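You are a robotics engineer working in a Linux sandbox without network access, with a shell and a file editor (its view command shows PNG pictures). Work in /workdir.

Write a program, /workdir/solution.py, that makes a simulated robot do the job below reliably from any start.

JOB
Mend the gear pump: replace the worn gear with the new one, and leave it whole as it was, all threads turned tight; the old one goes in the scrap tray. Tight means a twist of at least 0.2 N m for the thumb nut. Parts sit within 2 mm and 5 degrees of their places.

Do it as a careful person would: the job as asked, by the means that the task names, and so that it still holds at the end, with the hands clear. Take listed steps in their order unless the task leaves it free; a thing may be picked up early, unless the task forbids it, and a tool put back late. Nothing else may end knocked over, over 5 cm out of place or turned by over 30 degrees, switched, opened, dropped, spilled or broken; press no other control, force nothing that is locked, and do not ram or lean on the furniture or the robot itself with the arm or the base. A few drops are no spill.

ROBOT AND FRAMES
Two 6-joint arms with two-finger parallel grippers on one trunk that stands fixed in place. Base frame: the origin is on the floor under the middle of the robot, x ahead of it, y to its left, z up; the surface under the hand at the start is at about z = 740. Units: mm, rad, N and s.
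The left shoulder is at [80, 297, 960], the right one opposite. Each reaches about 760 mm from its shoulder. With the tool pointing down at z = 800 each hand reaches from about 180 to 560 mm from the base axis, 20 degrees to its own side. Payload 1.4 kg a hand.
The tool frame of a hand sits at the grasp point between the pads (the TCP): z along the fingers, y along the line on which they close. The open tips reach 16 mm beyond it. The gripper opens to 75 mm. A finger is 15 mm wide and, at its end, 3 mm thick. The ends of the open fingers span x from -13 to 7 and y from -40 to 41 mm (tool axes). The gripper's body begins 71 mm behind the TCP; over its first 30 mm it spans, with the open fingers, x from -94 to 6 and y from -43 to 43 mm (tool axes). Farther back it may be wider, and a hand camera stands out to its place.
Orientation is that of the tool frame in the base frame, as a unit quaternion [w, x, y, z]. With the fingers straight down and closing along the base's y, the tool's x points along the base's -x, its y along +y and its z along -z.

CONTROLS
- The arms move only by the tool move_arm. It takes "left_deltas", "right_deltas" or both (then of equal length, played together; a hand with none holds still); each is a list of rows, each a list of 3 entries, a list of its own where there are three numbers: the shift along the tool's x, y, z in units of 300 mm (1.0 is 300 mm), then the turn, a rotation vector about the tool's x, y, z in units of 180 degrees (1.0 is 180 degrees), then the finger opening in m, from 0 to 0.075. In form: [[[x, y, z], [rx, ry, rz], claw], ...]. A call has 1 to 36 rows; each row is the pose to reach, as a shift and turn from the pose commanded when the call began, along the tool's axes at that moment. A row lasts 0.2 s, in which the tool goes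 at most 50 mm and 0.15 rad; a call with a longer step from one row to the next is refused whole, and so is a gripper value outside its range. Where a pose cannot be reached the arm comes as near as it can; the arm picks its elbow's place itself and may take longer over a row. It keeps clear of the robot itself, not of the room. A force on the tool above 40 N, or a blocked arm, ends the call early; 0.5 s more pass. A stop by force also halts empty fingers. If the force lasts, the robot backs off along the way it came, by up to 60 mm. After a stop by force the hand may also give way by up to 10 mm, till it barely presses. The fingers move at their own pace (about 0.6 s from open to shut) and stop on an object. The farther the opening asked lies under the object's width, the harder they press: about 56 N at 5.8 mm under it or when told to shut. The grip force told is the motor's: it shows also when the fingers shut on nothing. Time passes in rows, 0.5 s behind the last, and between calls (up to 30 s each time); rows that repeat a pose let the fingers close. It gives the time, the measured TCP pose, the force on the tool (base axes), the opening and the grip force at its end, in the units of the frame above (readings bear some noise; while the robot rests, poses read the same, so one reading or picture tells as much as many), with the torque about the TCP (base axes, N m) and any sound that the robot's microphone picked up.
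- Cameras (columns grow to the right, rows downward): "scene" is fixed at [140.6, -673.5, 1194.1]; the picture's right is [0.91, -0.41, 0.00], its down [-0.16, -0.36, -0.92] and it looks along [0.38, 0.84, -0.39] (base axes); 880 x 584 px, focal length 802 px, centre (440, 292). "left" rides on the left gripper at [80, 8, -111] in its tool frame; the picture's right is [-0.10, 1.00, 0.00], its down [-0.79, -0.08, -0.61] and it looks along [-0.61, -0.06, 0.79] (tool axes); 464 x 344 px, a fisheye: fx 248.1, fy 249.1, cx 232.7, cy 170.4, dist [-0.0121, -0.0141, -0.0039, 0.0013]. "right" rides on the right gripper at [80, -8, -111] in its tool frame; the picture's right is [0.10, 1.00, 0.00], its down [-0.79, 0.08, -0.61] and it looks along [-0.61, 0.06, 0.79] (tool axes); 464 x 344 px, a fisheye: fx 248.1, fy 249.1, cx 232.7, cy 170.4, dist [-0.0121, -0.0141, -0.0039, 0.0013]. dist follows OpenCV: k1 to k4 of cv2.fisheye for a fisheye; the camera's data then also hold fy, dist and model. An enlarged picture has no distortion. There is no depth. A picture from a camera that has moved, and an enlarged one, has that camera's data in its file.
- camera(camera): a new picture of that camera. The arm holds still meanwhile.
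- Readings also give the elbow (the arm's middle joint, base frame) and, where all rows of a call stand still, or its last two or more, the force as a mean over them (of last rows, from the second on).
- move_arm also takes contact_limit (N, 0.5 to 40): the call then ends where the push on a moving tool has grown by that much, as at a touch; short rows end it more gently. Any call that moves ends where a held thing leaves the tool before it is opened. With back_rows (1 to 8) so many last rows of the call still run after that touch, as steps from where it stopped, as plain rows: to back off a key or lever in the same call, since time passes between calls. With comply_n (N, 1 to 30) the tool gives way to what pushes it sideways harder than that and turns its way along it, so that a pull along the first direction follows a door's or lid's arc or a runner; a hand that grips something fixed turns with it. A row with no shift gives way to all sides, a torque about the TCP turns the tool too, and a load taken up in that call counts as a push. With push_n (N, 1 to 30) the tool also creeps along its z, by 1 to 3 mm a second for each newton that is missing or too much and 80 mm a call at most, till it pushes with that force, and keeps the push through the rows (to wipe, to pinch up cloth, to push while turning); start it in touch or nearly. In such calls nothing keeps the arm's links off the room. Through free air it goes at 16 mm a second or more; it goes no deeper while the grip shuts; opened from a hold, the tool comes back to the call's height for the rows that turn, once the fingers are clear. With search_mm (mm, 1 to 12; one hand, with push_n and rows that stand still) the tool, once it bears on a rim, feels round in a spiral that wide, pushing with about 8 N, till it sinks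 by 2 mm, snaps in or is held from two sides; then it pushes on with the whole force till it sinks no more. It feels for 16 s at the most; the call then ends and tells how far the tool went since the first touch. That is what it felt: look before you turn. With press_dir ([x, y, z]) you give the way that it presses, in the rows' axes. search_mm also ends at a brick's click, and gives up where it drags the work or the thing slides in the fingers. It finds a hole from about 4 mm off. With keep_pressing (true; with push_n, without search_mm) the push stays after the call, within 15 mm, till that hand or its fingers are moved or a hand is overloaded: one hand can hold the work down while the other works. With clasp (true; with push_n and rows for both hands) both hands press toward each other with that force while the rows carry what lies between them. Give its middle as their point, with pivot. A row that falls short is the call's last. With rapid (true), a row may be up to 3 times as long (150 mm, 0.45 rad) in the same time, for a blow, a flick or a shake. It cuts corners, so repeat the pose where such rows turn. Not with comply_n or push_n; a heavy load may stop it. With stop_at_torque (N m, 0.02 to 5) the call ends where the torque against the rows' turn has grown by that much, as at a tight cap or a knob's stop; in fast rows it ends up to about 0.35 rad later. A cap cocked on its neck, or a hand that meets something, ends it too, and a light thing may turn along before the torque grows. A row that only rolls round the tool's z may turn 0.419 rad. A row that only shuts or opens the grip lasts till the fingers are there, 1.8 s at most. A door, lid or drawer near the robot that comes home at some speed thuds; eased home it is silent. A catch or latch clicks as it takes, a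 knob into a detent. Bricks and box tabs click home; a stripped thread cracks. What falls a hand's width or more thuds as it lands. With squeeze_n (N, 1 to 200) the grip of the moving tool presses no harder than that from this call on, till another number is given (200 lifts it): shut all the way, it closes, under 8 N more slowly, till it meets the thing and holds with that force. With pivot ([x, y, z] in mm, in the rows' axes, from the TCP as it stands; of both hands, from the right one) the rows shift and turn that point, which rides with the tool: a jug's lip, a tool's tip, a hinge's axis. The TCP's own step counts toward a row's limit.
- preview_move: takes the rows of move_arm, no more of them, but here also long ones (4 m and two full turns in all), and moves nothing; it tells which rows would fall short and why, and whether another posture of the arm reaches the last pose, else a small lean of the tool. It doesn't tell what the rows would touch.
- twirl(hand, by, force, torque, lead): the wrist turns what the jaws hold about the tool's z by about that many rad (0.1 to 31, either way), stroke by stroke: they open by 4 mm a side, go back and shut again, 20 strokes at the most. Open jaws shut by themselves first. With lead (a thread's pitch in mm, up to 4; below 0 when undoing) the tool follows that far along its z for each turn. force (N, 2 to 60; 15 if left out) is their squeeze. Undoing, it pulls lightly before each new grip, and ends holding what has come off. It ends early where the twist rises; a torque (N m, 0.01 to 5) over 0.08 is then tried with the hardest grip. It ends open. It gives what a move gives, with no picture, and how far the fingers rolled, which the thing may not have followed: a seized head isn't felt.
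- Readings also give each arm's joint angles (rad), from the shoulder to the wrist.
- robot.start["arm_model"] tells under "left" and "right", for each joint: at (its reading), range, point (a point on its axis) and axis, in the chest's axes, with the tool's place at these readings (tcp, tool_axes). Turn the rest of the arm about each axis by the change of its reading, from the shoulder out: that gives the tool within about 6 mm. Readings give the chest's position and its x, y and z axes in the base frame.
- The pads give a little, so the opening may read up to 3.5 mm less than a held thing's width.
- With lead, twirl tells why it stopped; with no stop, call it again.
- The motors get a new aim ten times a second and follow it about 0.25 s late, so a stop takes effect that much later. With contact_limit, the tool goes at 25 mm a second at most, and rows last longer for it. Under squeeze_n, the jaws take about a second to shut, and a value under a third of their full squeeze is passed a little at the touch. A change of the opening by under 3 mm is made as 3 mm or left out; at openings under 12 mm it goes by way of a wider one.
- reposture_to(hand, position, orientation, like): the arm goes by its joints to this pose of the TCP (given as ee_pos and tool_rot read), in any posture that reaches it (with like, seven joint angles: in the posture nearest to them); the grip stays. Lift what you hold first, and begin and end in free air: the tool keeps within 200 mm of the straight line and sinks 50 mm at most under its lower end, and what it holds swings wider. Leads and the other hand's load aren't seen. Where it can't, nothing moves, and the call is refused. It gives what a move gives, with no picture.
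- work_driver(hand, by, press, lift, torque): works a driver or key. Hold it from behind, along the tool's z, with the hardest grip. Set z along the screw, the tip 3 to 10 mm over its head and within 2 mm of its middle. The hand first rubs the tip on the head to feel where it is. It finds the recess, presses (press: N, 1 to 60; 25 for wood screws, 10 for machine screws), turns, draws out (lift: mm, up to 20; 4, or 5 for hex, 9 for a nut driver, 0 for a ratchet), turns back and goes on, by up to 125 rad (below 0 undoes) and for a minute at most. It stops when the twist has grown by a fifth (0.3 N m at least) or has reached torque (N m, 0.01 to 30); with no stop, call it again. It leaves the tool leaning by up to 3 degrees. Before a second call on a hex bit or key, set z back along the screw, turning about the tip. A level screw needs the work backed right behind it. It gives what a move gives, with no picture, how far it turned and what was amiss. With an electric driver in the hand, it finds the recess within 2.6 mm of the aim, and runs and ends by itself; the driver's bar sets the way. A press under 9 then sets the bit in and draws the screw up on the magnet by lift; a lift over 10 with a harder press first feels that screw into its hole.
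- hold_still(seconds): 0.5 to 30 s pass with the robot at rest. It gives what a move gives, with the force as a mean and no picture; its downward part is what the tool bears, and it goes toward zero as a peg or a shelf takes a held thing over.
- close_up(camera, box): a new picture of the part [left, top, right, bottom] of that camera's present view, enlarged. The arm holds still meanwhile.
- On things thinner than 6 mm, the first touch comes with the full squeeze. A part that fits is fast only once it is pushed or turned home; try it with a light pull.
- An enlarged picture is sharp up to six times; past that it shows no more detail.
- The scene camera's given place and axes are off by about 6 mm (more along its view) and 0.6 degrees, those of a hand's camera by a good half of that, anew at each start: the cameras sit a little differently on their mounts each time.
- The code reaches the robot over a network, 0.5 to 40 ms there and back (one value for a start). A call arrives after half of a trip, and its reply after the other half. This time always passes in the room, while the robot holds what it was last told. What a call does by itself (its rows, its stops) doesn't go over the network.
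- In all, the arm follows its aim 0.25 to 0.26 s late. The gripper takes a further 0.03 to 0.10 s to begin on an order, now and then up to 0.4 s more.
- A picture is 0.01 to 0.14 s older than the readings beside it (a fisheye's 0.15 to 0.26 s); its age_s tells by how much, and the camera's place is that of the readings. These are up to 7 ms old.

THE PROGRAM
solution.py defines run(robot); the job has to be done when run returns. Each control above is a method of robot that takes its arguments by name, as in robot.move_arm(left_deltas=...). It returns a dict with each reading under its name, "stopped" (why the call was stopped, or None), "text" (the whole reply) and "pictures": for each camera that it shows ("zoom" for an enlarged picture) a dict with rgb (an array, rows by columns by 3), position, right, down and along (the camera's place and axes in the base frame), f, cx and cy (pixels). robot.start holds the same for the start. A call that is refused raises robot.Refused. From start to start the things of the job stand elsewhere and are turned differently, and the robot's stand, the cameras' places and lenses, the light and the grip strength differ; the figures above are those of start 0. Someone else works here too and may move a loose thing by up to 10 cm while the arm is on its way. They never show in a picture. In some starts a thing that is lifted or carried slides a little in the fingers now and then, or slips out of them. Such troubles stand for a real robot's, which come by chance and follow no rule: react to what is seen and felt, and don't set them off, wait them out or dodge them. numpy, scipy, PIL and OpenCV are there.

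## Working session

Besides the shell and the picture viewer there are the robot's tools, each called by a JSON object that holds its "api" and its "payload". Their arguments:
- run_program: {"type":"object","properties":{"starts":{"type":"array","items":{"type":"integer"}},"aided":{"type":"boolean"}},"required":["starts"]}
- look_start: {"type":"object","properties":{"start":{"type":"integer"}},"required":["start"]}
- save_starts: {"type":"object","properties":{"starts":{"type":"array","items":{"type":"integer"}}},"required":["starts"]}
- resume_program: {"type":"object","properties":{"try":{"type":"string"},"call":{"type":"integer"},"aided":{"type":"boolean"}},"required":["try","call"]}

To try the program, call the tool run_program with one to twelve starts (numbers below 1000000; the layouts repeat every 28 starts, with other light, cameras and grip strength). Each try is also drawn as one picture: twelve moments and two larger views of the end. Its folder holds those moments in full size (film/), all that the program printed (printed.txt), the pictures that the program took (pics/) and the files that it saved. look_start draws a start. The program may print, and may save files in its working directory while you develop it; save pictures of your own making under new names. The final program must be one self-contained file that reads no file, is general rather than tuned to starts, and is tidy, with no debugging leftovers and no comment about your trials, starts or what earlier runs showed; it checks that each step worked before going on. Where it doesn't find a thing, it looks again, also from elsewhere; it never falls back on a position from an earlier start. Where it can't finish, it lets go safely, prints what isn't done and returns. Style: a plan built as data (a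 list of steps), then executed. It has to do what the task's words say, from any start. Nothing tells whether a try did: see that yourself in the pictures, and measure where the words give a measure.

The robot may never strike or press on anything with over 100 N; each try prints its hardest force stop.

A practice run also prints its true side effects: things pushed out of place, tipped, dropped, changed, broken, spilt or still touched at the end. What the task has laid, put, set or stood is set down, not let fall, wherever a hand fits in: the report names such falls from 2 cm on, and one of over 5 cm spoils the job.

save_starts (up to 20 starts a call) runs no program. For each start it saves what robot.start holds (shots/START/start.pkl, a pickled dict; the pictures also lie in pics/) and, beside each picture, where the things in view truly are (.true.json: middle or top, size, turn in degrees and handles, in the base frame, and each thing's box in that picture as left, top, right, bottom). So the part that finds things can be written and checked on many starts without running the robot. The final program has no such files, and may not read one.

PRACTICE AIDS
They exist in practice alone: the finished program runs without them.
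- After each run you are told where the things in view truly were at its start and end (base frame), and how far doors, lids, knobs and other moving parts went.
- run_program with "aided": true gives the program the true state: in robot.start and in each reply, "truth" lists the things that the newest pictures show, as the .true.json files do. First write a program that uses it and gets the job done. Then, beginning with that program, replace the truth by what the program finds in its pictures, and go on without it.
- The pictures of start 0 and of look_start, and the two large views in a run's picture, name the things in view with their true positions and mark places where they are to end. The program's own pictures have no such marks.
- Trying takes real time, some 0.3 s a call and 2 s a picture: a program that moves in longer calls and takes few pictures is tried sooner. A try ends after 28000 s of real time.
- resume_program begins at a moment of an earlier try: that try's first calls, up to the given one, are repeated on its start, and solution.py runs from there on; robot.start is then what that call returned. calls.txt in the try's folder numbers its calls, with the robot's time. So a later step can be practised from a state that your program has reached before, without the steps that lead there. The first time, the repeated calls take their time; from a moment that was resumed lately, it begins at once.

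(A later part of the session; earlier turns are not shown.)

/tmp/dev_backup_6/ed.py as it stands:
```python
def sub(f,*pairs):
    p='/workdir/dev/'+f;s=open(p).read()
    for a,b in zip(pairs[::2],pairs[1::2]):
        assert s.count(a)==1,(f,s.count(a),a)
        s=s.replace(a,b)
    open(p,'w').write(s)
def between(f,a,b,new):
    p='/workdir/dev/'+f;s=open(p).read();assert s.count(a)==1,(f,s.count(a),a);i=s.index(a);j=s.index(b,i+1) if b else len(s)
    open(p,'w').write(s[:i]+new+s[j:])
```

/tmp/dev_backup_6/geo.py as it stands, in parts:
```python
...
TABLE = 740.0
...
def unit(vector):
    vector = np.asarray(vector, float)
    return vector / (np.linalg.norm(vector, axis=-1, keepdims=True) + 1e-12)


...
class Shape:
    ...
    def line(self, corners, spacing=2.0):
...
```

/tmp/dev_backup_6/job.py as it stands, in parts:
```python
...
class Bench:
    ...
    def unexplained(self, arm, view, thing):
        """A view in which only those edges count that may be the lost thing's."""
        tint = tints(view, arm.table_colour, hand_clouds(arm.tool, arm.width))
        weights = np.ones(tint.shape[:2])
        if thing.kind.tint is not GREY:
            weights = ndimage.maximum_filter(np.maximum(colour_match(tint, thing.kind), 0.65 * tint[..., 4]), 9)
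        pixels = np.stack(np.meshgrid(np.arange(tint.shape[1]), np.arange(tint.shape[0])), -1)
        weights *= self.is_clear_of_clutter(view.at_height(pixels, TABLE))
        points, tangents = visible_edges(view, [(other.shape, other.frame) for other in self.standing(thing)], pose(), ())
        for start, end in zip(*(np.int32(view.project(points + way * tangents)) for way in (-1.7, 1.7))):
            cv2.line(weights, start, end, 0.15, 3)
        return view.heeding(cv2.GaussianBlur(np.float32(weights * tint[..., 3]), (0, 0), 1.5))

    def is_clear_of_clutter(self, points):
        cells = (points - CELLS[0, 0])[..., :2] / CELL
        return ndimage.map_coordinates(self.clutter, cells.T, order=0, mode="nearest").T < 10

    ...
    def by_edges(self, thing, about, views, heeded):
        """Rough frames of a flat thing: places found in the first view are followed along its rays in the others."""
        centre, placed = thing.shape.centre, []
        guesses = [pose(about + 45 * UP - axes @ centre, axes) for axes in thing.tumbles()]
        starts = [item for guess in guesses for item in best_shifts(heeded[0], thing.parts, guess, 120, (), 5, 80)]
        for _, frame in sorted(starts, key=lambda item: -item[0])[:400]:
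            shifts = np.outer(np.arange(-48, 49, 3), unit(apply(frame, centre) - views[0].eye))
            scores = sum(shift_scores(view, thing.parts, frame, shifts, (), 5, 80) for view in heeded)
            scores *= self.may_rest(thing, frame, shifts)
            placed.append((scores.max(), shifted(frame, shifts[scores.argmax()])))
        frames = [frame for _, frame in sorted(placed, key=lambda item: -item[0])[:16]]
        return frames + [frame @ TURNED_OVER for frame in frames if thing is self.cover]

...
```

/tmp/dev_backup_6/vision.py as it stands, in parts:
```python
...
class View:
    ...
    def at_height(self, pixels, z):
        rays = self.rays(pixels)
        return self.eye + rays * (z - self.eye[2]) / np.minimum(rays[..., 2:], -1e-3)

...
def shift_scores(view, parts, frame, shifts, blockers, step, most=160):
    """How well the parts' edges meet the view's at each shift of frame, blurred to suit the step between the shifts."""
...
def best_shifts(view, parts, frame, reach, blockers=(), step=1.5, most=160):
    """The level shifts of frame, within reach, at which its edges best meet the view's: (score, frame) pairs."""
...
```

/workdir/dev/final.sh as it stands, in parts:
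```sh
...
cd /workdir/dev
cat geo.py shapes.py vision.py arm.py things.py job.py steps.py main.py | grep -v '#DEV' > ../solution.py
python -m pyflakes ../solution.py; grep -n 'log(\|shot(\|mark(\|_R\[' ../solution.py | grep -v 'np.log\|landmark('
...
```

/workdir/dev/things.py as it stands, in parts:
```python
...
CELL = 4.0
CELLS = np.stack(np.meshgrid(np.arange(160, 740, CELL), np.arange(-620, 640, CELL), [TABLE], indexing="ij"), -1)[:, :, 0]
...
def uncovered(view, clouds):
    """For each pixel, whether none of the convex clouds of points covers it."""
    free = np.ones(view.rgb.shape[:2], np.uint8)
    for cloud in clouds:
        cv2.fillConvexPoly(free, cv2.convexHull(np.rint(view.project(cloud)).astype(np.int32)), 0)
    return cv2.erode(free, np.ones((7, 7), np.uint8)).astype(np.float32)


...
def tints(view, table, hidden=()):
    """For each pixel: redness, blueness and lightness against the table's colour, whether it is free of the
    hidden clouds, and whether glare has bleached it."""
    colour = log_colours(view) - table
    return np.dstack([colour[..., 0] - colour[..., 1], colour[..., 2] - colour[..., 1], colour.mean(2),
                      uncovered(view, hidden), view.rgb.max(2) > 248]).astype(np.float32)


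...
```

```bash
cd /workdir/dev; cat vision.py; cat b2.py offjob.py show.sh
```

```text
# ---------------------------------------------------------------- pictures

class View:
    """A picture with its camera's lens and its place in the room."""

    def __init__(self, picture, place):
        self.rgb, self.place = picture.get("rgb"), place
        self.focal = np.array([picture["f"], picture.get("fy", picture["f"])], float)
        self.middle = np.array([picture["cx"], picture["cy"]], float)
        self.dist = picture.get("dist")
        self.eye = place[:3, 3]
        self.tensors, self.weights = {}, 1.0

    def heeding(self, weights):
        """The same picture, with its edges counting only as much as each pixel's weight."""
        view = copy.copy(self)
        view.tensors, view.weights = {}, weights
        return view

    def seen_from(self, place):
        """The same picture, with the camera's place given in another frame."""
        view = copy.copy(self)
        view.place, view.eye = place, place[:3, 3]
        return view

    def bend(self, angle):
        return 1 + sum(k * angle ** (2 * n + 2) for n, k in enumerate(self.dist))

    def project(self, points):
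        local = (np.asarray(points, float) - self.eye) @ self.place[:3, :3]
        if self.dist is None:
            return local[..., :2] / np.maximum(local[..., 2:], 1) * self.focal + self.middle
        off = np.linalg.norm(local[..., :2], axis=-1, keepdims=True) + 1e-9
        angle = np.minimum(np.arctan2(off, local[..., 2:]), 1.5)
        return local[..., :2] / off * angle * self.bend(angle) * self.focal + self.middle

    def rays(self, pixels):
        flat = (np.asarray(pixels, float) - self.middle) / self.focal
        if self.dist is None:
            local = np.concatenate([flat, np.ones_like(flat[..., :1])], -1)
        else:
            angle = off = np.linalg.norm(flat, axis=-1, keepdims=True) + 1e-9
            for _ in range(6):
                angle = off / self.bend(angle)
            local = np.concatenate([flat / off * np.sin(angle), np.cos(angle)], -1)
        return unit(local) @ self.place[:3, :3].T

    def at_height(self, pixels, z):
        rays = self.rays(pixels)
        return self.eye + rays * (z - self.eye[2]) / np.minimum(rays[..., 2:], -1e-3)

    def shows(self, pixels, margin=3):
        height, width = self.rgb.shape[:2]
        return np.all((pixels > margin) & (pixels < [width - 1 - margin, height - 1 - margin]), -1)

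    def scale(self, point):
        """Pixels to the millimetre at a point."""
        return self.focal[0] / np.linalg.norm(point - self.eye)

    def tensor(self, blur):
        if blur not in self.tensors:
            smooth = cv2.GaussianBlur(np.sqrt(self.rgb.astype(np.float32) + 12) * 24, (0, 0), blur)
            smooth += 0.7 * (smooth - smooth.mean(2, keepdims=True))
            gx, gy = (cv2.Sobel(smooth, cv2.CV_32F, *order, ksize=3) * (blur / 8) for order in ((1, 0), (0, 1)))
            self.tensors[blur] = np.dstack([part.mean(2) * self.weights ** 2 for part in (gx * gx - gy * gy, 2 * gx * gy)])
        return self.tensors[blur]

    def edge_strength(self, pixels, normals, blur):
        """How sharply the colour changes along the normals; below zero where it changes more across them."""
        values = sample(self.tensor(blur), pixels)
        nx, ny = normals[..., 0], normals[..., 1]
        along = values[..., 0] * (nx * nx - ny * ny) + values[..., 1] * 2 * nx * ny
        return np.sign(along) * np.sqrt(np.abs(along))


def sample(image, pixels):
    grid = (np.asarray(pixels) - 0.5).astype(np.float32).reshape(-1, pixels.shape[-2], 2)
    values = cv2.remap(image, grid, None, cv2.INTER_LINEAR)
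    return values.reshape(pixels.shape[:-1] + image.shape[2:])


def visible_edges(view, parts, frame, blockers):
    """The edge points of parts (pairs of shape and pose within frame) that the view can see, in that frame."""
    eye = apply(inverse(frame), view.eye)
    points, tangents = [], []
    for shape, place in parts:
        own, along = shape.edges(apply(inverse(place), eye))
        points.append(apply(place, own))
        tangents.append(along @ place[:3, :3].T)
    points, tangents = np.vstack(points), np.vstack(tangents)
    world = apply(frame, points)
    seen = view.shows(view.project(world))
    for shape, place in [(shape, frame @ place) for shape, place in parts] + list(blockers):
        back = inverse(place)
        seen[seen] = ~shape.hides(apply(back, world[seen]), apply(back, view.eye))
    return points[seen], tangents[seen]


def image_edges(view, frame, points, tangents):
    pixels = view.project(apply(frame, points))
    along = unit(view.project(apply(frame, points + 0.2 * tangents)) - pixels)
    return pixels, along[..., ::-1] * [1, -1]


def nudged(frame, change, centre):
    """The frame shifted by change[:3] and turned by change[3:] about its point centre (room axes)."""
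    axes = turn(change[3:]) @ frame[:3, :3]
    return pose(apply(frame, centre) + change[:3] - axes @ centre, axes)


def edge_candidates(view, pixels, normals, reach, blur, keep=5):
    offsets = np.arange(-np.ceil(reach) - 1, np.ceil(reach) + 1.5)
    strength = view.edge_strength(pixels[:, None] + offsets[:, None] * normals[:, None], normals[:, None], blur).clip(0)
    before, here, after = strength[:, :-2], strength[:, 1:-1], strength[:, 2:]
    peak = (here > before) & (here >= after)
    weight = np.where(peak, here ** 2 / (here ** 2 + 3.0 ** 2) * np.minimum(1, 0.6 + here / 40), 0)
    where = offsets[1:-1] + np.where(peak, 0.5 * (after - before) / (2 * here - before - after + 1e-6), 0)
    best = np.argsort(-weight, 1)[:, :keep]
    return np.take_along_axis(where, best, 1), np.take_along_axis(weight, best, 1)


class Fit:
    def __init__(self, frame, score=0.0, count=0, centre=None, information=None):
        self.frame, self.score, self.count, self.centre, self.information = frame, score, count, centre, information


def align(views, parts, frame, prior, spread, blockers=(), widths=(2.5, 1.2, 0.6, 0.35)):
    """Moves frame till the parts' edges lie on the edges in the views.

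    prior is the expected frame and spread its doubt (three shifts in mm, three turns in degrees).
    The score tells which share of the visible edge points found an edge.
    """
    centre = np.mean([apply(place, shape.centre) for shape, place in parts], 0)
    stiffness = np.diag(1 / np.r_[spread[:3], np.radians(spread[3:])] ** 2)
    fit = Fit(frame)
    for stage, width in enumerate(widths):
        if stage % 2 == 0:
            edges = [visible_edges(view, parts, frame, blockers) for view in views]
        slopes, places, weights, blurs = [], [], [], []
        for view, (points, tangents) in zip(views, edges):
            if len(points) < 5:
                continue
            scale = view.scale(apply(frame, centre))
            pixels, normals = image_edges(view, frame, points, tangents)
            moved = [view.project(apply(nudged(frame, step, centre), points)) for step in np.eye(6) * 1e-3]
            slopes.append(np.sum((np.array(moved) - pixels) * normals, 2).T * 1e3 / scale)
            blur = 1.0 if scale < 4 else 1.6
            where, weight = edge_candidates(view, pixels, normals, max(3 * width * scale, 4), blur)
            places.append(where / scale)
            weights.append(weight)
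            blurs.append(np.full((len(points), 1), 0.5 / scale))
        if not slopes:
            return Fit(frame)
        slopes, places, weights, blurs = (np.vstack(item) for item in (slopes, places, weights, blurs))
        drift = np.r_[apply(frame, centre) - apply(prior, centre), turn_vector(frame[:3, :3] @ prior[:3, :3].T)]
        change = np.zeros(6)
        for sigma in width * np.array([1, 1, 0.9, 0.8, 0.7, 0.7]):
            variance = sigma ** 2 + blurs ** 2
            match = weights * np.exp(-(places - (slopes @ change)[:, None]) ** 2 / (2 * variance))
            share = match / (match.sum(1, keepdims=True) + 0.15) / (variance * 6)
            information = slopes.T @ (slopes * share.sum(1, keepdims=True))
            change = np.linalg.solve(information + stiffness, slopes.T @ (share * places).sum(1) - stiffness @ drift)
        frame = nudged(frame, change, centre)
        near = np.exp(-(places - (slopes @ change)[:, None]) ** 2 / (2 * (0.4 ** 2 + blurs ** 2)))
        fit = Fit(frame, float((weights * near).max(1).mean()), len(slopes), centre, information)
    return fit


def shift_scores(view, parts, frame, shifts, blockers, step, most=160):
    """How well the parts' edges meet the view's at each shift of frame, blurred to suit the step between the shifts."""
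    points, tangents = visible_edges(view, parts, frame, blockers)
    if len(points) < 10:
        return np.zeros(len(shifts), np.float32)
    pick = np.linspace(0, len(points) - 1, min(len(points), most)).astype(int)
    _, normals = image_edges(view, frame, points[pick], tangents[pick])
    world = apply(frame, points[pick])
    blur = float(np.clip(np.round(0.6 * step * view.scale(world.mean(0))), 1, 6))
    strength = view.edge_strength(view.project(world + shifts[:, None]), normals, blur)
    return (strength / (np.abs(strength) + 4)).mean(1).astype(np.float32)


def best_shifts(view, parts, frame, reach, blockers=(), step=1.5, most=160):
    """The level shifts of frame, within reach, at which its edges best meet the view's: (score, frame) pairs."""
    line = np.arange(-np.ceil(reach / step), np.ceil(reach / step) + 1) * step
    shifts = np.stack(np.meshgrid(line, line, [0.0]), -1).reshape(-1, 3)
    scores = shift_scores(view, parts, frame, shifts, blockers, step, most).reshape(len(line), -1)
    peaks = np.flatnonzero((scores >= cv2.dilate(scores, np.ones((5, 5), np.uint8))) & (scores > 0))
    return [(scores.flat[k], shifted(frame, shifts[k])) for k in peaks[np.argsort(-scores.flat[peaks])][:3]]


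def search(views, parts, guesses, reach, spread, blockers=(), step=1.5, tries=4, widths=(2.5, 1.2, 0.6, 0.35)):
    """The best fit near any of the guessed frames."""
    starts = [item for guess in guesses for item in best_shifts(views[0], parts, guess, reach, blockers, step)]
    starts.sort(key=lambda item: -item[0])
    fits = [align(views, parts, frame, frame, spread, blockers, widths) for _, frame in starts[:tries]]
    return max(fits, key=lambda fit: fit.score, default=Fit(guesses[0]))
exec(open('/workdir/dev/bench.py').read())
part=int(sys.argv[1]);names=sys.argv[2].split(',');ims=[]
for i,(run,n,m,name,f,l) in enumerate(cases(sys.argv[3].split(','),names)):
    if i%2!=part: continue
    job,arm,views,thing,old,bl=setup(run,n,m,name,f);t0=time.time()
    if name=='cover': job.cover=thing
    about=np.array([*views[3].at_height(np.array([232.,232.]),TABLE+30)[:2],TABLE]);Q=views[::-1];out=[]
    def cv(*a):
        v=Q.pop(0);arm.error[:]=0;arm.read=v.place@inverse(arm.mount);arm.width=75;return v
    arm.close_view=cv;job.travel=job.sight=lambda *a:None;job.right=arm
    log=lambda *a:out.append(' '.join(map(str,a)));shot=lambda *a:None
    job.find_fallen(thing,about,False)
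    print(i,run.replace('start',''),n,'FOUND' if not thing.lost else 'lost ',' '.join(out).strip(),f'{time.time()-t0:.0f}s |',l[len(name)+7:],flush=True)
    row=[]
    for v in views[:2]:
        if thing.lost: row.append(v.rgb);continue
        h=116 if thing.round else 232
        u=np.int32(v.project(thing.middle)*2).clip(h,928-h);im=overlay(v,thing.parts,thing.frame,bl,up=2)
        row.append(cv2.resize(im[u[1]-h:u[1]+h,u[0]-h:u[0]+h],(464,464)))
    ims.append(np.hstack(row));cv2.putText(ims[-1],f'{i}',(5,30),0,1,(255,255,0),2)
pickle.dump(ims,open(f'/tmp/ims{part}.pkl','wb'))
import os
os.chdir('/tmp')
for _f in ('geo','shapes','vision','arm','things','dbg','log','job','steps','main','devrun'): exec(open('/workdir/dev/'+_f+'.py').read())
class Fake:
    start={};Refused=Exception
def state(run,n): return upgrade(restore(Fake(),run,n)[0])
#!/bin/bash
# show.sh RUNDIR FROMSTEP [pattern to drop]
awk -v s="STEP $2 " 'index($0,s)==1{f=1} f' /workdir/runs/$1/log.txt | grep -v "${3:-settle\|MARK}" | cut -c1-${4:-170}
```

```bash
cd /workdir; ls runs | tail -12; ls runs/049_156; ls runs/049_156/pics | wc -l; dev/show.sh 049_156 11 'sight|held|lifted|colour' 170 | head -70
```

```text
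047_start133
048_start133
049_start152
049_start153
049_start154
049_start155
049_start156
049_start157
049_start158
049_start159
049_start160
049_start161
0ls: cannot access 'runs/049_156': No such file or directory
ls: cannot access 'runs/049_156/pics': No such file or directory
awk: fatal: cannot open file `/workdir/runs/049_156/log.txt' for reading: No such file or directory
```

```bash
cd /workdir; ls runs/049_start156 | head; ls runs/049_start156 | wc -l;  dev/show.sh 049_start156 11 'settle\|sight\|held\|lifted' 170 | head -70
```

```text
calls.txt
film
film.png
log.txt
map.png
o
pics
printed.txt
solution.py
state0.pkl
34
STEP 11 take out the worn gear call 339 t 804.5
  relay worn gear by left to [300.  76. 740.] 0 cost 0.68 [-15.01  10.  ] (46, 12, 11, False, 0, 0, 20) goal pitch 10.0
  closed on worn gear w 11.2 F [1.6 0.4 0.8] [-0.03  0.1  -0.05]
   SLIP worn gear at [411.17 140.24 831.07] since 9.1 from [441.12 159.05 751.  ] call 357
TROUBLE the worn gear slipped out of the fingers
  fallen worn gear 0.15 835 at [443.77 158.92 769.02] tilt 8
  look worn gear False 0.45 310/310 at [690.87  53.3  761.04] tilt 92 yaw 108
  look worn gear False 0.41 238/309 at [ 594.15 -175.97  781.36] tilt 136 yaw -165
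  look worn gear False 0.37 266/312 at [ 596.37 -204.16  779.61] tilt 136 yaw -179
   STOP left left hand out of reach, approached as far as the arm can: row 11 (row 11: joint 4 at its end (1 is at the shoulder); short by 8.0 mm and 0.0 rad)
  fallen worn gear 0.00 0 at [ 0.  0. 24.] tilt 0
  look worn gear False 0.48 309/309 at [700.23 224.07 758.46] tilt 86 yaw -93
  look worn gear False 0.40 307/307 at [ 527.98 -206.13  741.98] tilt 33 yaw -85
  look worn gear False 0.37 284/283 at [ 544.87 -191.02  743.48] tilt 40 yaw 16
   STOP left left hand out of reach, approached as far as the arm can: row 12 (row 12: joint 4 at its end (1 is at the shoulder); short by 20.0 mm and 0.0 rad)
  fallen worn gear 0.00 0 at [ 0.  0. 24.] tilt 0
  look worn gear False 0.47 213/308 at [ 549.7  -223.93  745.41] tilt 40 yaw -0
  look worn gear False 0.45 308/308 at [ 272.38 -117.77  764.26] tilt 97 yaw -165
  look worn gear False 0.46 221/309 at [ 480.64 -225.82  745.34] tilt 46 yaw -5
  look scrap tray True 0.68 330/330 at [ 516.87 -198.11  732.57] tilt 7 yaw 90
  fallen worn gear 0.00 0 at [ 0.  0. 24.] tilt 0
  look worn gear False 0.42 282/308 at [ 551.16 -213.98  744.08] tilt 42 yaw 27
    colour 0.35 taken False
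  look worn gear False 0.48 282/283 at [ 552.48 -179.05  776.94] tilt 131 yaw 82
  look worn gear False 0.45 283/310 at [274.41 452.94 763.76] tilt 94 yaw -172
    colour 0.05 taken False
  look worn gear False 0.52 246/310 at [ 595.39 -194.07  776.63] tilt 141 yaw -167
  look worn gear False 0.41 284/308 at [730.43 237.44 744.46] tilt 29 yaw -39
  look worn gear False 0.34 313/313 at [695.6  255.62 741.7 ] tilt 39 yaw -57
  look scrap tray True 0.70 330/330 at [ 516.79 -197.08  734.07] tilt 7 yaw 90
  fallen worn gear 0.00 0 at [ 0.  0. 24.] tilt 0
    colour 0.02 taken False
  look worn gear False 0.51 280/308 at [ 601.6  -202.99  782.59] tilt 135 yaw -179
    colour 0.15 taken False
  look worn gear False 0.61 219/311 at [ 600.39 -188.56  783.66] tilt 135 yaw 173
  look worn gear False 0.40 212/283 at [ 533.12 -211.21  776.42] tilt 129 yaw -179
  look worn gear False 0.43 249/283 at [ 608.5  -191.12  775.48] tilt 129 yaw -165
  look worn gear False 0.43 251/309 at [ 609.13 -191.6   774.57] tilt 129 yaw -163
  look worn gear False 0.23 189/312 at [ 523.55 -173.12  777.32] tilt 134 yaw 108
    colour 0.38 taken False
  look worn gear False 0.49 284/284 at [640.37 -76.01 744.8 ] tilt 31 yaw 27
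  look worn gear False 0.46 282/310 at [ 548.78 -171.62  743.53] tilt 37 yaw 19
  look worn gear False 0.35 295/312 at [ 520.84 -141.1   744.64] tilt 39 yaw 2
  look worn gear False 0.27 228/240 at [153.94 278.85 764.31] tilt 90 yaw -1
  look worn gear False 0.44 303/306 at [265.25 461.49 768.51] tilt 102 yaw -164
    colour 0.11 taken False
  look worn gear False 0.51 257/283 at [ 489.66 -234.26  738.13] tilt 46 yaw 4
  look worn gear False 0.29 181/307 at [ 596.82 -165.3   777.22] tilt 131 yaw -156
  look worn gear False 0.24 173/309 at [ 599.53 -164.66  773.23] tilt 125 yaw -177
  look worn gear False 0.21 266/242 at [ 516.52 -135.25  761.46] tilt 92 yaw -164
  look scrap tray True 0.68 330/330 at [ 518.06 -197.27  735.41] tilt 5 yaw 90
  look worn gear False 0.46 283/283 at [217.84  65.88 759.24] tilt 85 yaw 2
  look worn gear False 0.45 283/283 at [ 543.77 -188.03  746.4 ] tilt 42 yaw 22
  look worn gear False 0.41 308/309 at [218.54 281.63 759.07] tilt 85 yaw 2
  look worn gear False 0.32 282/283 at [704.65 202.03 761.4 ] tilt 90 yaw -39
  look worn gear False 0.36 312/312 at [ 273.68 -160.87  763.35] tilt 99 yaw -166
  look worn gear False 0.43 285/309 at [217.19 -29.86 757.4 ] tilt 81 yaw -5
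  look worn gear False 0.45 282/282 at [281.01 304.73 759.54] tilt 89 yaw -165
  look worn gear False 0.45 283/310 at [280.94 273.04 759.82] tilt 89 yaw -165
  look worn gear False 0.45 284/283 at [219.19 316.8  760.8 ] tilt 91 yaw 15
  look worn gear False 0.22 229/266 at [733.9  208.91 756.66] tilt 88 yaw 136
    colour 0.00 taken False
  look worn gear False 0.48 259/310 at [ 533.51 -208.92  744.68] tilt 37 yaw -2
    colour 0.00 taken False
  look worn gear False 0.50 309/309 at [656.    68.57 743.24] tilt 35 yaw -15
  look worn gear False 0.33 313/313 at [733.88 177.21 779.71] tilt 133 yaw -45
  look worn gear False 0.26 290/264 at [760.99 222.78 774.67] tilt 121 yaw 145
  look worn gear False 0.24 282/310 at [726.29 349.47 744.05] tilt 40 yaw -16
  look worn gear False 0.40 282/283 at [699.77 172.18 777.98] tilt 120 yaw 165
  look worn gear False 0.23 309/310 at [691.62 266.32 774.66] tilt 122 yaw -51
```

```bash
cd /workdir; dev/show.sh 049_start156 11 'settle\|sight\|held\|lifted\|look worn gear False\|colour' 170 | head -60; ls runs/049_start156/o | wc -l; ls runs/049_start156/o | grep fallen | tail -12; cat dev/bench.py
```

```text
STEP 11 take out the worn gear call 339 t 804.5
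  relay worn gear by left to [300.  76. 740.] 0 cost 0.68 [-15.01  10.  ] (46, 12, 11, False, 0, 0, 20) goal pitch 10.0
  closed on worn gear w 11.2 F [1.6 0.4 0.8] [-0.03  0.1  -0.05]
   SLIP worn gear at [411.17 140.24 831.07] since 9.1 from [441.12 159.05 751.  ] call 357
TROUBLE the worn gear slipped out of the fingers
  fallen worn gear 0.15 835 at [443.77 158.92 769.02] tilt 8
   STOP left left hand out of reach, approached as far as the arm can: row 11 (row 11: joint 4 at its end (1 is at the shoulder); short by 8.0 mm and 0.0 rad)
  fallen worn gear 0.00 0 at [ 0.  0. 24.] tilt 0
   STOP left left hand out of reach, approached as far as the arm can: row 12 (row 12: joint 4 at its end (1 is at the shoulder); short by 20.0 mm and 0.0 rad)
  fallen worn gear 0.00 0 at [ 0.  0. 24.] tilt 0
  look scrap tray True 0.68 330/330 at [ 516.87 -198.11  732.57] tilt 7 yaw 90
  fallen worn gear 0.00 0 at [ 0.  0. 24.] tilt 0
  look scrap tray True 0.70 330/330 at [ 516.79 -197.08  734.07] tilt 7 yaw 90
  fallen worn gear 0.00 0 at [ 0.  0. 24.] tilt 0
  look scrap tray True 0.68 330/330 at [ 518.06 -197.27  735.41] tilt 5 yaw 90
  fallen worn gear 0.15 1033 at [441.59 160.26 787.47] tilt 6
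TROUBLE the worn gear was not found
  look scrap tray True 0.71 330/330 at [ 518.09 -196.85  735.7 ] tilt 5 yaw 90
  fallen worn gear 0.00 0 at [ 0.  0. 24.] tilt 0
  look scrap tray True 0.69 330/330 at [ 517.35 -197.34  734.33] tilt 7 yaw 90
  fallen worn gear 0.00 0 at [ 0.  0. 24.] tilt 0
  fallen worn gear 0.00 0 at [ 0.  0. 24.] tilt 0
  look scrap tray True 0.69 330/330 at [ 516.82 -197.58  734.17] tilt 7 yaw 90
  fallen worn gear 0.00 0 at [ 0.  0. 24.] tilt 0
  look scrap tray True 0.70 330/330 at [ 518.27 -197.42  735.6 ] tilt 5 yaw 90
  fallen worn gear 0.14 1030 at [441.51 160.92 787.38] tilt 5
TROUBLE the worn gear was not found
  look scrap tray True 0.71 330/330 at [ 518.08 -196.74  735.77] tilt 5 yaw 90
  fallen worn gear 0.00 0 at [ 0.  0. 24.] tilt 0
  look scrap tray True 0.70 330/330 at [ 517.78 -197.58  735.5 ] tilt 5 yaw 90
  fallen worn gear 0.00 0 at [ 0.  0. 24.] tilt 0
  fallen worn gear 0.00 0 at [ 0.  0. 24.] tilt 0
   STOP left left hand out of reach, approached as far as the arm can: row 12 (row 12: joint 4 at its end (1 is at the shoulder); short by 17.0 mm and 0.0 rad)
  fallen worn gear 0.00 0 at [ 0.  0. 24.] tilt 0
  look scrap tray True 0.71 330/330 at [ 517.62 -197.12  735.27] tilt 5 yaw 90
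  fallen worn gear 0.15 1010 at [445.02 161.68 783.48] tilt 3
TROUBLE the worn gear was not found
  look scrap tray True 0.71 330/330 at [ 518.15 -197.11  735.88] tilt 5 yaw 90
  fallen worn gear 0.00 0 at [ 0.  0. 24.] tilt 0
  look scrap tray True 0.69 330/330 at [ 516.87 -196.78  733.97] tilt 7 yaw 90
  fallen worn gear 0.00 0 at [ 0.  0. 24.] tilt 0
   STOP left left hand out of reach, approached as far as the arm can: row 11 (row 11: joint 4 at its end (1 is at the shoulder); short by 10.0 mm and 0.0 rad)
  fallen worn gear 0.00 0 at [ 0.  0. 24.] tilt 0
   STOP left left hand out of reach, approached as far as the arm can: row 12 (row 12: joint 4 at its end (1 is at the shoulder); short by 9.0 mm and 0.0 rad)
  fallen worn gear 0.00 0 at [ 0.  0. 24.] tilt 0
  look scrap tray True 0.69 330/330 at [ 517.45 -197.19  734.02] tilt 7 yaw 90
  fallen worn gear 0.15 1031 at [443.58 163.07 784.89] tilt 8
TROUBLE the worn gear was not found
  look scrap tray True 0.70 330/330 at [ 517.78 -197.49  735.6 ] tilt 5 yaw 90
  fallen worn gear 0.00 0 at [ 0.  0. 24.] tilt 0
  look scrap tray True 0.70 330/330 at [ 518.36 -196.64  735.46] tilt 5 yaw 90
  fallen worn gear 0.00 0 at [ 0.  0. 24.] tilt 0
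  look worn gear True 0.50 252/283 at [ 550.64 -225.21  744.59] tilt 40 yaw 2
MARK call 1418 t 2402.2 next step 12
STEP 12 put the worn gear in the scrap tray call 1418 t 2402.2
  look scrap tray True 0.71 302/330 at [ 517.11 -196.81  734.2 ] tilt 7 yaw 90
MARK call 1431 t 2423.5 next step 13
STEP 13 fit the new gear call 1431 t 2423.5
  bore [ 0. 18.] 0.67 221 phase -0.3 brown 0.05
  direct new gear cost 1.75 [-30.02  25.  ]
1072
1412_fallen2.jpg
1412_fallen2.pkl
1412_fallen3.jpg
1412_fallen3.pkl
1582_fallen0.jpg
1582_fallen0.pkl
1582_fallen1.jpg
1582_fallen1.pkl
1582_fallen2.jpg
1582_fallen2.pkl
1582_fallen3.jpg
1582_fallen3.pkl
__name__='x';exec(open('/tmp/c2.py').read())
import time
def marks(run):
    return {int(m.group(1)):int(m.group(2)) for m in re.finditer(r'MARK call (\d+) t \S+ next step (\d+)',open(f'/workdir/runs/{run}/log.txt').read())}
def cases(runs,names):
  for r in runs:
    for d in sorted(glob.glob(f'/workdir/runs/{r}*')):
        run=d.split('/')[-1];files=sorted(glob.glob(d+'/o/*_fallen0.pkl'))
        L=[l for l in open(d+'/log.txt') if l.startswith('  fallen')]
        seen={}
        for f,l in zip(files,L):
            name=re.match(r'  fallen (.*?) \d',l).group(1);n=int(f.split('/')[-1][:4])
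            if name not in names: continue
            M=marks(run);m=max(k for k in M if k<=n)
            seen[m,name]=seen.get((m,name),0)+1
            if seen[m,name]>2: continue
            yield run,n,m,name,f,l.strip()
def setup(run,n,m,name,f):
    job=state(run,m);arm=job.left
    views=[loadv(f.replace('fallen0',f'fallen{k}'))[0] for k in range(4)];_,old,_,bl=loadv(f)
    if np.allclose(arm.table_colour,0):
        pic=loadpic(sorted(glob.glob(f'/workdir/runs/{run}/pics/*_left.png'))[2]);v=View(pic,given(pic))
        arm.table_colours=[table_colour(v,hand_clouds(v.place@inverse(arm.mount),75))]
    names={id(HOUSING):'pump',id(HOLDER):'gear holder',id(TRAY):'scrap tray',id(PLATE):'wear plate',id(COVER):'cover',id(NUT):'thumb nut',id(GEAR):'new gear'}
    others=[]
    for s,p in bl:
        t=Thing(names[id(s)]);t.frame=p;t.lost=False;others.append(t)
        if s is GEAR and np.linalg.norm(p[:2,3]-bl[0][1][:2,3])<25: t.kind=KINDS['sound gear']
    job.things=others;job.pump=others[0];job.left.held=job.right.held=None
    return job,arm,views,Thing(name),old,bl
```

```bash
cd /workdir; ls runs/049_start156/o | grep "^141[5-8]"; grep -B3 "look worn gear True 0.50" runs/049_start156/log.txt | cut -c1-150; grep -h "look worn gear True" runs/04[0-9]_*/log.txt | awk '{print $5}' | sort -n | head -20 | tr '\n' ' '; echo; grep -h "look new gear True" runs/04[0-9]_*/log.txt | awk '{print $5}' | sort -n | head -20 | tr '\n' ' '; echo; grep -h -B1 "look worn gear True" runs/04[0-9]_*/log.txt | grep colour | awk '{print $2}' | sort -n | head -20 | tr '\n' ' '
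```

```text
1418_worngear.jpg
1418_worngear.pkl
  sight 0.87 252 corr [ 1.  -0.9  3.7 -0.4 -0.2 -0.4]
  fallen worn gear 0.00 0 at [ 0.  0. 24.] tilt 0
    colour 0.59 taken False
  look worn gear True 0.50 252/283 at [ 550.64 -225.21  744.59] tilt 40 yaw 2
0.50 0.51 0.52 0.54 0.55 0.55 0.56 0.57 0.57 0.58 0.58 0.59 0.59 0.59 0.59 0.60 0.60 0.60 0.60 0.60 
0.50 0.55 0.55 0.55 0.55 0.56 0.56 0.56 0.56 0.57 0.57 0.57 0.58 0.58 0.58 0.58 0.58 0.59 0.59 0.59 
0.51 0.51 0.59 0.61 0.64 0.66 0.67 0.70 0.71 0.71 0.72 0.73 0.73 0.73 0.73 0.74 0.74 0.75 0.75 0.76 
```

View /workdir/runs/049_start156/o/1418_worngear.jpg

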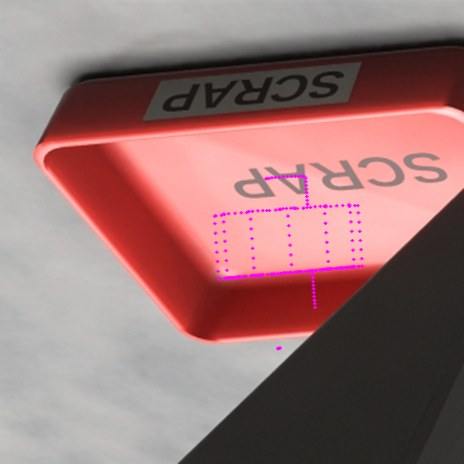

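```bash
cd /workdir/dev; python - <<'E'
from ed import *
sub('things.py','uncovered(view, hidden), view.rgb.max(2) > 248]).astype(np.float32)','uncovered(view, hidden), (view.rgb.max(2) > 248) & (view.rgb[..., 1] > 200)]).astype(np.float32)')
sub('job.py','weights *= self.is_clear_of_clutter(view.at_height(pixels, TABLE))','weights *= self.is_clear_of_clutter(view.at_height(pixels, TABLE), 24)',
'''    def is_clear_of_clutter(self, points):
        cells = (points - CELLS[0, 0])[..., :2] / CELL
        return ndimage.map_coordinates(self.clutter, cells.T, order=0, mode="nearest").T < 10''',
'''    def is_clear_of_clutter(self, points, margin=0):
        cells, heights = (points - CELLS[0, 0])[..., :2] / CELL, ndimage.maximum_filter(self.clutter, int(2 * margin / CELL) + 1)
        return ndimage.map_coordinates(heights, cells.T, order=0, mode="nearest").T < 10''',
'''        starts = [item for guess in guesses for item in best_shifts(heeded[0], thing.parts, guess, 120, (), 5, 80)]
''','''        starts = [(score * facing(views[0], frame), frame)
                  for guess in guesses for score, frame in best_shifts(heeded[0], thing.parts, guess, 120, (), 5, 80)]
''',
'scores = sum(shift_scores(view, thing.parts, frame, shifts, (), 5, 80) for view in heeded)','scores = sum(shift_scores(view, thing.parts, frame, shifts, (), 5, 80) * facing(view, frame) for view in heeded)')
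open('vision.py','a').write('''

def facing(view, frame):
    """How far the view of a flat thing can be trusted: seen edge on, it fits any straight line."""
    return min(1, 0.4 + 1.2 * abs(unit(view.eye - frame[:3, 3]) @ frame[:3, 2]))
''')
E
cat /tmp/c2.py | head -20; cat /tmp/base0 /tmp/base1 | sort -n | cut -c1-200 | sed 's/fallen //;s/taken False//;s/  */ /g' | cut -c1-150
```

```text
exec(open('/workdir/dev/offjob.py').read())
import json,glob,re
def loadpic(f):
    j=json.load(open(f[:-4]+'.json'));j['rgb']=np.array(Image.open(f).convert('RGB'));return j
def loadv(f):
    d=pickle.load(open(f,'rb'));S=_shapes()
    v=View(dict(rgb=cv2.imdecode(d['jpg'],1),f=d['focal'][0],fy=d['focal'][1],cx=d['middle'][0],cy=d['middle'][1],dist=d['dist']),d['place'])
    return v,d['frame'],[(S[n],p) for n,p in d['parts']],[(S[n],p) for n,p in d['blockers']]
if __name__=='__main__':
  for d in sorted(glob.glob('/workdir/runs/030_*')):
    pic=loadpic(sorted(glob.glob(d+'/pics/*_left.png'))[2]);v=View(pic,given(pic))
    right, along = unit([-0.098, 0.9952, 0]), unit([-0.6093, -0.06, 0.7907]);m0=pose([80.5, 8, -110.5], np.c_[right, np.cross(along, right), along])
    table=table_colour(v,hand_clouds(v.place@inverse(m0),75))
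    files=[f for f in sorted(glob.glob(d+'/o/*.pkl')) if re.search('thumbnut|gear.pkl|cover|wearplate',f)]
    lines=[l for l in open(d+'/log.txt') if re.match('  look (thumb nut|new gear|worn gear|cover|wear plate)',l)]
    print(d[-8:],len(files),len(lines));out=[]
    for f,l in zip(files,lines):
        v,fr,parts,bl=loadv(f);name=re.match('  look (.*?) (True|False)',l).group(1)
        sh=colour_share([v],table,Thing(name),fr,bl)
        w=l.split();k=w.index('True') if 'True' in w else w.index('False')
0 032_116 568 FOUND cover 0.43 1602 at [541.2 139.62 813.97] tilt 3 colour 1.00 23s | 0.43 1601 at [541.21 139.6 813.98] tilt 3
1 032_116 641 FOUND wear plate 0.51 1270 at [553.65 124.86 786.31] tilt 1 colour 0.93 20s | 0.52 1271 at [553.64 124.9 786.36] tilt 1
2 041_118 449 FOUND wear plate 0.60 1384 at [342.35 99.66 746.79] tilt 3 colour 0.93 16s | 0.60 1384 at [342.36 99.67 746.8 ] tilt 3
3 041_118 466 FOUND wear plate 0.79 1391 at [341.4 100.66 748.22] tilt 3 colour 0.96 17s | 0.79 1390 at [341.41 100.66 748.23] tilt 3
4 041_120 339 FOUND wear plate 0.67 1331 at [299.74 170.85 746.91] tilt 5 colour 0.97 17s | 0.67 1331 at [299.74 170.85 746.94] tilt 5
5 041_120 356 FOUND wear plate 0.68 1320 at [298.81 171.01 747.29] tilt 4 colour 0.95 17s | 0.68 1316 at [298.8 170.99 747.29] tilt 4
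6 041_120 591 FOUND wear plate 0.69 1265 at [321.61 97.57 748.25] tilt 5 colour 0.87 17s | 0.70 1265 at [321.62 97.58 748.28] tilt 5
7 041_120 609 FOUND wear plate 0.71 1334 at [320.73 97.9 749.38] tilt 5 colour 0.97 17s | 0.71 1335 at [320.74 97.9 749.38] tilt 5
8 041_123 412 FOUND wear plate 0.45 1394 at [533.04 226.51 813.77] tilt 1 colour 0.98 17s | 0.46 1394 at [533.04 226.5 813.77] tilt 1
9 041_124 392 FOUND cover 0.52 1596 at [407.98 143.3 751.54] tilt 4 colour 0.80 21s | 0.52 1597 at [407.98 143.3 751.54] tilt 4
10 041_124 416 FOUND cover 0.56 1609 at [407.53 143.86 752.14] tilt 4 colour 0.75 21s | 0.56 1607 at [407.53 143.87 752.13] tilt 3
11 041_126 626 FOUND cover 0.49 1479 at [386.28 280.58 796.76] tilt 1 colour 1.00 22s | 0.50 1479 at [386.27 280.58 796.76] tilt 1
12 041_127 410 FOUND wear plate 0.50 1373 at [428.37 204.84 784.7 ] tilt 43 colour 1.00 16s | 0.52 1374 at [428.36 204.83 784.79] tilt 43
13 041_127 427 FOUND wear plate 0.62 1370 at [428.89 205.77 784.59] tilt 43 colour 0.99 16s | 0.63 1370 at [428.9 205.76 784.59] tilt 43
14 042_128 491 FOUND cover 0.40 1374 at [400.59 238.16 791.71] tilt 61 colour 0.98 21s | 0.40 1373 at [400.64 238.17 791.68] tilt 61
15 042_128 508 FOUND cover 0.46 1532 at [401.12 238.33 791.97] tilt 62 colour 0.97 21s | 0.47 1532 at [401.15 238.32 791.94] tilt 62
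16 042_128 830 FOUND wear plate 0.42 1131 at [443. 182.52 785.36] tilt 1 colour 0.97 17s | 0.43 1130 at [443.01 182.5 785.33] tilt 1
17 042_128 852 lost wear plate 0.30 1142 at [590.03 234.5 768.65] tilt 53 colour 0.08 17s | 0.26 1143 at [590.39 204.75 776.89] tilt 55
18 042_129 553 FOUND wear plate 0.46 1135 at [491.35 231.69 786.24] tilt 1 colour 0.98 16s | 0.46 1145 at [491.4 231.53 786.08] tilt 1
19 042_129 578 lost wear plate 0.32 1291 at [268.93 44.36 771.25] tilt 54 colour 0.58 16s | 0.33 1154 at [266.25 -72.78 785.45] tilt 62
20 042_130 944 FOUND wear plate 0.42 1127 at [533.96 134.05 786.82] tilt 1 colour 0.96 17s | 0.42 1131 at [533.97 134. 786.8 ] tilt 1
21 042_130 969 lost wear plate 0.26 1386 at [318.82 -63.68 775.8 ] tilt 53 colour 0.51 16s | 0.13 946 at [ 322.51 -110.4 805.89] tilt 75
22 042_131 410 FOUND wear plate 0.53 1367 at [440.62 311.7 812.59] tilt 4 colour 0.99 17s | 0.53 1367 at [440.62 311.69 812.6 ] tilt 4
23 042_131 820 FOUND wear plate 0.41 1152 at [434.57 287.68 786.71] tilt 1 colour 0.97 18s | 0.41 1152 at [434.6 287.51 786.53] tilt 1
24 042_131 844 lost wear plate 0.33 1155 at [ 217.45 -136.13 777.37] tilt 62 colour 0.64 17s | 0.41 951 at [228.73 -10.51 778.82] tilt 79
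25 042_132 360 FOUND wear plate 0.76 1306 at [518.41 345.73 747.06] tilt 4 colour 0.96 17s | 0.77 1306 at [518.4 345.73 747.09] tilt 4
26 042_132 377 FOUND wear plate 0.77 1320 at [517.11 345.98 747.4 ] tilt 4 colour 0.97 18s | 0.77 1379 at [517.13 345.98 747.39] tilt 4
27 042_132 617 FOUND wear plate 0.47 1141 at [494.38 229.13 786.52] tilt 1 colour 0.95 18s | 0.48 1133 at [494.41 229.01 786.37] tilt 1
28 042_132 642 lost wear plate 0.37 917 at [582.86 34.31 783.48] tilt 48 colour 0.14 17s | 0.00 0 at [0. 0. 4.] tilt 0
29 042_133 386 lost cover 0.29 959 at [262.38 63.38 791.55] tilt 123 colour 0.49 21s | 0.29 960 at [262.3 63.18 791.69] tilt 123
30 042_133 428 FOUND wear plate 0.59 1305 at [542.35 215.9 749.2 ] tilt 6 colour 0.98 18s | 0.59 1305 at [542.34 215.89 749.24] tilt 6
31 042_133 445 FOUND wear plate 0.69 1380 at [541.69 216.14 749.09] tilt 6 colour 0.94 18s | 0.69 1380 at [541.69 216.14 749.11] tilt 6
32 042_134 456 FOUND cover 0.51 1447 at [549.68 144.42 808.03] tilt 34 colour 0.99 21s | 0.51 1448 at [549.67 144.41 808.03] tilt 34
33 042_135 347 FOUND cover 0.42 1284 at [461.18 289.32 751.02] tilt 4 colour 0.97 20s | 0.42 1283 at [461.17 289.32 751.01] tilt 4
34 042_135 364 FOUND cover 0.47 1421 at [458.37 289.75 751.92] tilt 4 colour 0.99 21s | 0.46 1421 at [458.36 289.75 751.92] tilt 4
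35 042_135 840 FOUND wear plate 0.57 1109 at [434.67 185.61 786.3 ] tilt 1 colour 0.98 17s | 0.58 1124 at [434.66 185.6 786.3 ] tilt 1
36 042_135 865 lost wear plate 0.33 1174 at [ 208.96 -193.97 794.04] tilt 62 colour 0.51 16s | 0.35 965 at [ 225.65 -127.82 803.25] tilt 78
37 042_136 389 FOUND wear plate 0.66 1367 at [483.31 55.79 748.03] tilt 3 colour 0.97 16s | 0.67 1367 at [483.3 55.79 748.03] tilt 3
38 042_136 864 FOUND wear plate 0.49 1128 at [497.68 180.48 785.13] tilt 1 colour 0.99 17s | 0.50 1128 at [497.7 180.45 785.11] tilt 1
39 042_136 890 lost wear plate 0.36 960 at [266.75 -34.14 774.5 ] tilt 85 colour 0.02 17s | 0.37 961 at [266.79 -27.38 774.36] tilt 85
40 042_137 674 FOUND wear plate 0.45 1108 at [506.08 142.64 786.23] tilt 1 colour 0.99 18s | 0.46 1108 at [506.12 142.61 786.21] tilt 1
41 042_137 698 lost wear plate 0.29 1387 at [ 262.28 -243.99 792.75] tilt 55 colour 0.74 17s | 0.29 1288 at [ 276.2 -316.88 769.02] tilt 56
42 045_142 649 FOUND cover 0.39 1583 at [533.9 175.97 816.04] tilt 1 colour 1.00 22s | 0.39 1048 at [629.46 164.33 762.58] tilt 133
43 045_142 666 lost cover 0.38 1190 at [627.59 191.7 768.74] tilt 130 colour 0.89 22s | 0.39 1187 at [623.49 183.96 772.9 ] tilt 129
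44 045_147 522 FOUND cover 0.45 1545 at [335.17 274.7 768.39] tilt 22 colour 0.99 21s | 0.45 1544 at [335.16 274.7 768.38] tilt 22
45 045_147 539 FOUND cover 0.61 1589 at [334.68 273.77 768.09] tilt 22 colour 0.93 22s | 0.61 1595 at [334.68 273.78 768.1 ] tilt 22
46 045_148 427 FOUND cover 0.52 1413 at [411.93 289.61 750.68] tilt 4 colour 0.97 20s | 0.52 1412 at [411.92 289.6 750.7 ] tilt 4
47 045_148 444 FOUND cover 0.59 1508 at [410.59 288.63 752.5 ] tilt 4 colour 0.99 21s | 0.59 1507 at [410.59 288.63 752.51] tilt 4
48 045_148 759 FOUND cover 0.42 1407 at [429.73 267.28 752.52] tilt 6 colour 0.96 21s | 0.43 1407 at [429.73 267.29 752.53] tilt 6
49 045_148 776 FOUND cover 0.53 1528 at [428.86 267.9 753.81] tilt 5 colour 0.98 21s | 0.53 1528 at [428.86 267.89 753.8 ] tilt 5
50 045_149 446 FOUND wear plate 0.60 1333 at [405.5 -12.47 746.64] tilt 5 colour 0.93 16s | 0.60 1333 at [405.5 -12.47 746.65] tilt 5
51 045_149 463 FOUND wear plate 0.72 1354 at [405.32 -11.99 748. ] tilt 5 colour 0.98 16s | 0.72 1354 at [405.32 -11.99 748.02] tilt 5
52 045_151 426 FOUND wear plate 0.64 1324 at [502.99 333.75 746.99] tilt 6 colour 0.89 16s | 0.64 1325 at [502.98 333.74 747.03] tilt 6
53 045_151 443 FOUND wear plate 0.79 1366 at [502.66 333.43 746.98] tilt 6 colour 0.98 16s | 0.80 1360 at [502.66 333.43 746.99] tilt 6
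54 049_152 625 FOUND wear plate 0.72 1404 at [368.86 42.04 745.43] tilt 0 colour 0.99 15s | 0.72 1404 at [368.85 42.04 745.45] tilt 0
55 049_152 738 FOUND cover 0.44 1039 at [569.7 205.18 775.3 ] tilt 59 colour 0.99 20s | 0.42 1054 at [570.77 170.73 774.68] tilt 59
56 049_152 755 lost cover 0.31 943 at [559.51 195.69 780.61] tilt 127 colour 0.93 20s | 0.29 1011 at [560.51 213.94 779.71] tilt 125
57 049_154 637 FOUND cover 0.65 1593 at [282.71 96.23 749.77] tilt 1 colour 1.00 19s | 0.65 1593 at [282.71 96.23 749.77] tilt 1
58 049_156 1582 FOUND cover 0.49 1574 at [445.58 181.62 816.19] tilt 1 colour 1.00 20s | 0.49 1574 at [445.57 181.63 816.2 ] tilt 1
59 049_157 437 FOUND wear plate 0.71 1355 at [400.34 291.1 747.07] tilt 4 colour 0.97 15s | 0.71 1355 at [400.35 291.1 747.08] tilt 4
60 049_157 454 FOUND wear plate 0.72 1379 at [400.18 290.85 747.44] tilt 4 colour 0.86 17s | 0.73 1376 at [400.19 290.84 747.45] tilt 4
61 049_157 758 FOUND cover 0.44 1469 at [487.3 220.99 797.45] tilt 0 colour 1.00 19s | 0.44 1470 at [487.28 220.99 797.48] tilt 0
62 049_157 775 FOUND cover 0.57 1490 at [489.79 221.64 797.45] tilt 1 colour 1.00 19s | 0.58 1492 at [489.79 221.63 797.44] tilt 1
63 049_159 311 FOUND cover 0.50 1563 at [364.99 203.41 752.3 ] tilt 8 colour 0.83 19s | 0.50 1561 at [364.99 203.4 752.27] tilt 8
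64 049_159 328 FOUND cover 0.55 1589 at [364.06 203.12 753.79] tilt 6 colour 0.82 21s | 0.55 1589 at [364.07 203.12 753.78] tilt 6
65 049_159 626 lost cover 0.28 1181 at [562.08 362.51 776.73] tilt 62 colour 1.00 18s | 0.32 897 at [552.51 383.28 783.92] tilt 127
66 049_159 643 lost cover 0.36 887 at [550.24 347.37 784.31] tilt 128 colour 1.00 20s | 0.39 1057 at [563.15 333.59 764.04] tilt 126
67 049_161 415 FOUND cover 0.42 1586 at [456.39 167.03 795.79] tilt 22 colour 0.98 19s | 0.42 1587 at [456.39 167.01 795.79] tilt 22
68 049_161 432 FOUND cover 0.58 1590 at [456.81 166.55 795.6 ] tilt 21 colour 0.94 19s | 0.59 1592 at [456.81 166.55 795.59] tilt 21
69 049_161 500 FOUND wear plate 0.60 1399 at [427.03 39.97 753.51] tilt 11 colour 0.95 15s | 0.60 1386 at [426.99 39.94 753.55] tilt 11
70 049_161 517 FOUND wear plate 0.64 1405 at [426.62 40.8 754.79] tilt 10 colour 0.95 15s | 0.64 1403 at [426.61 40.8 754.81] tilt 10
```

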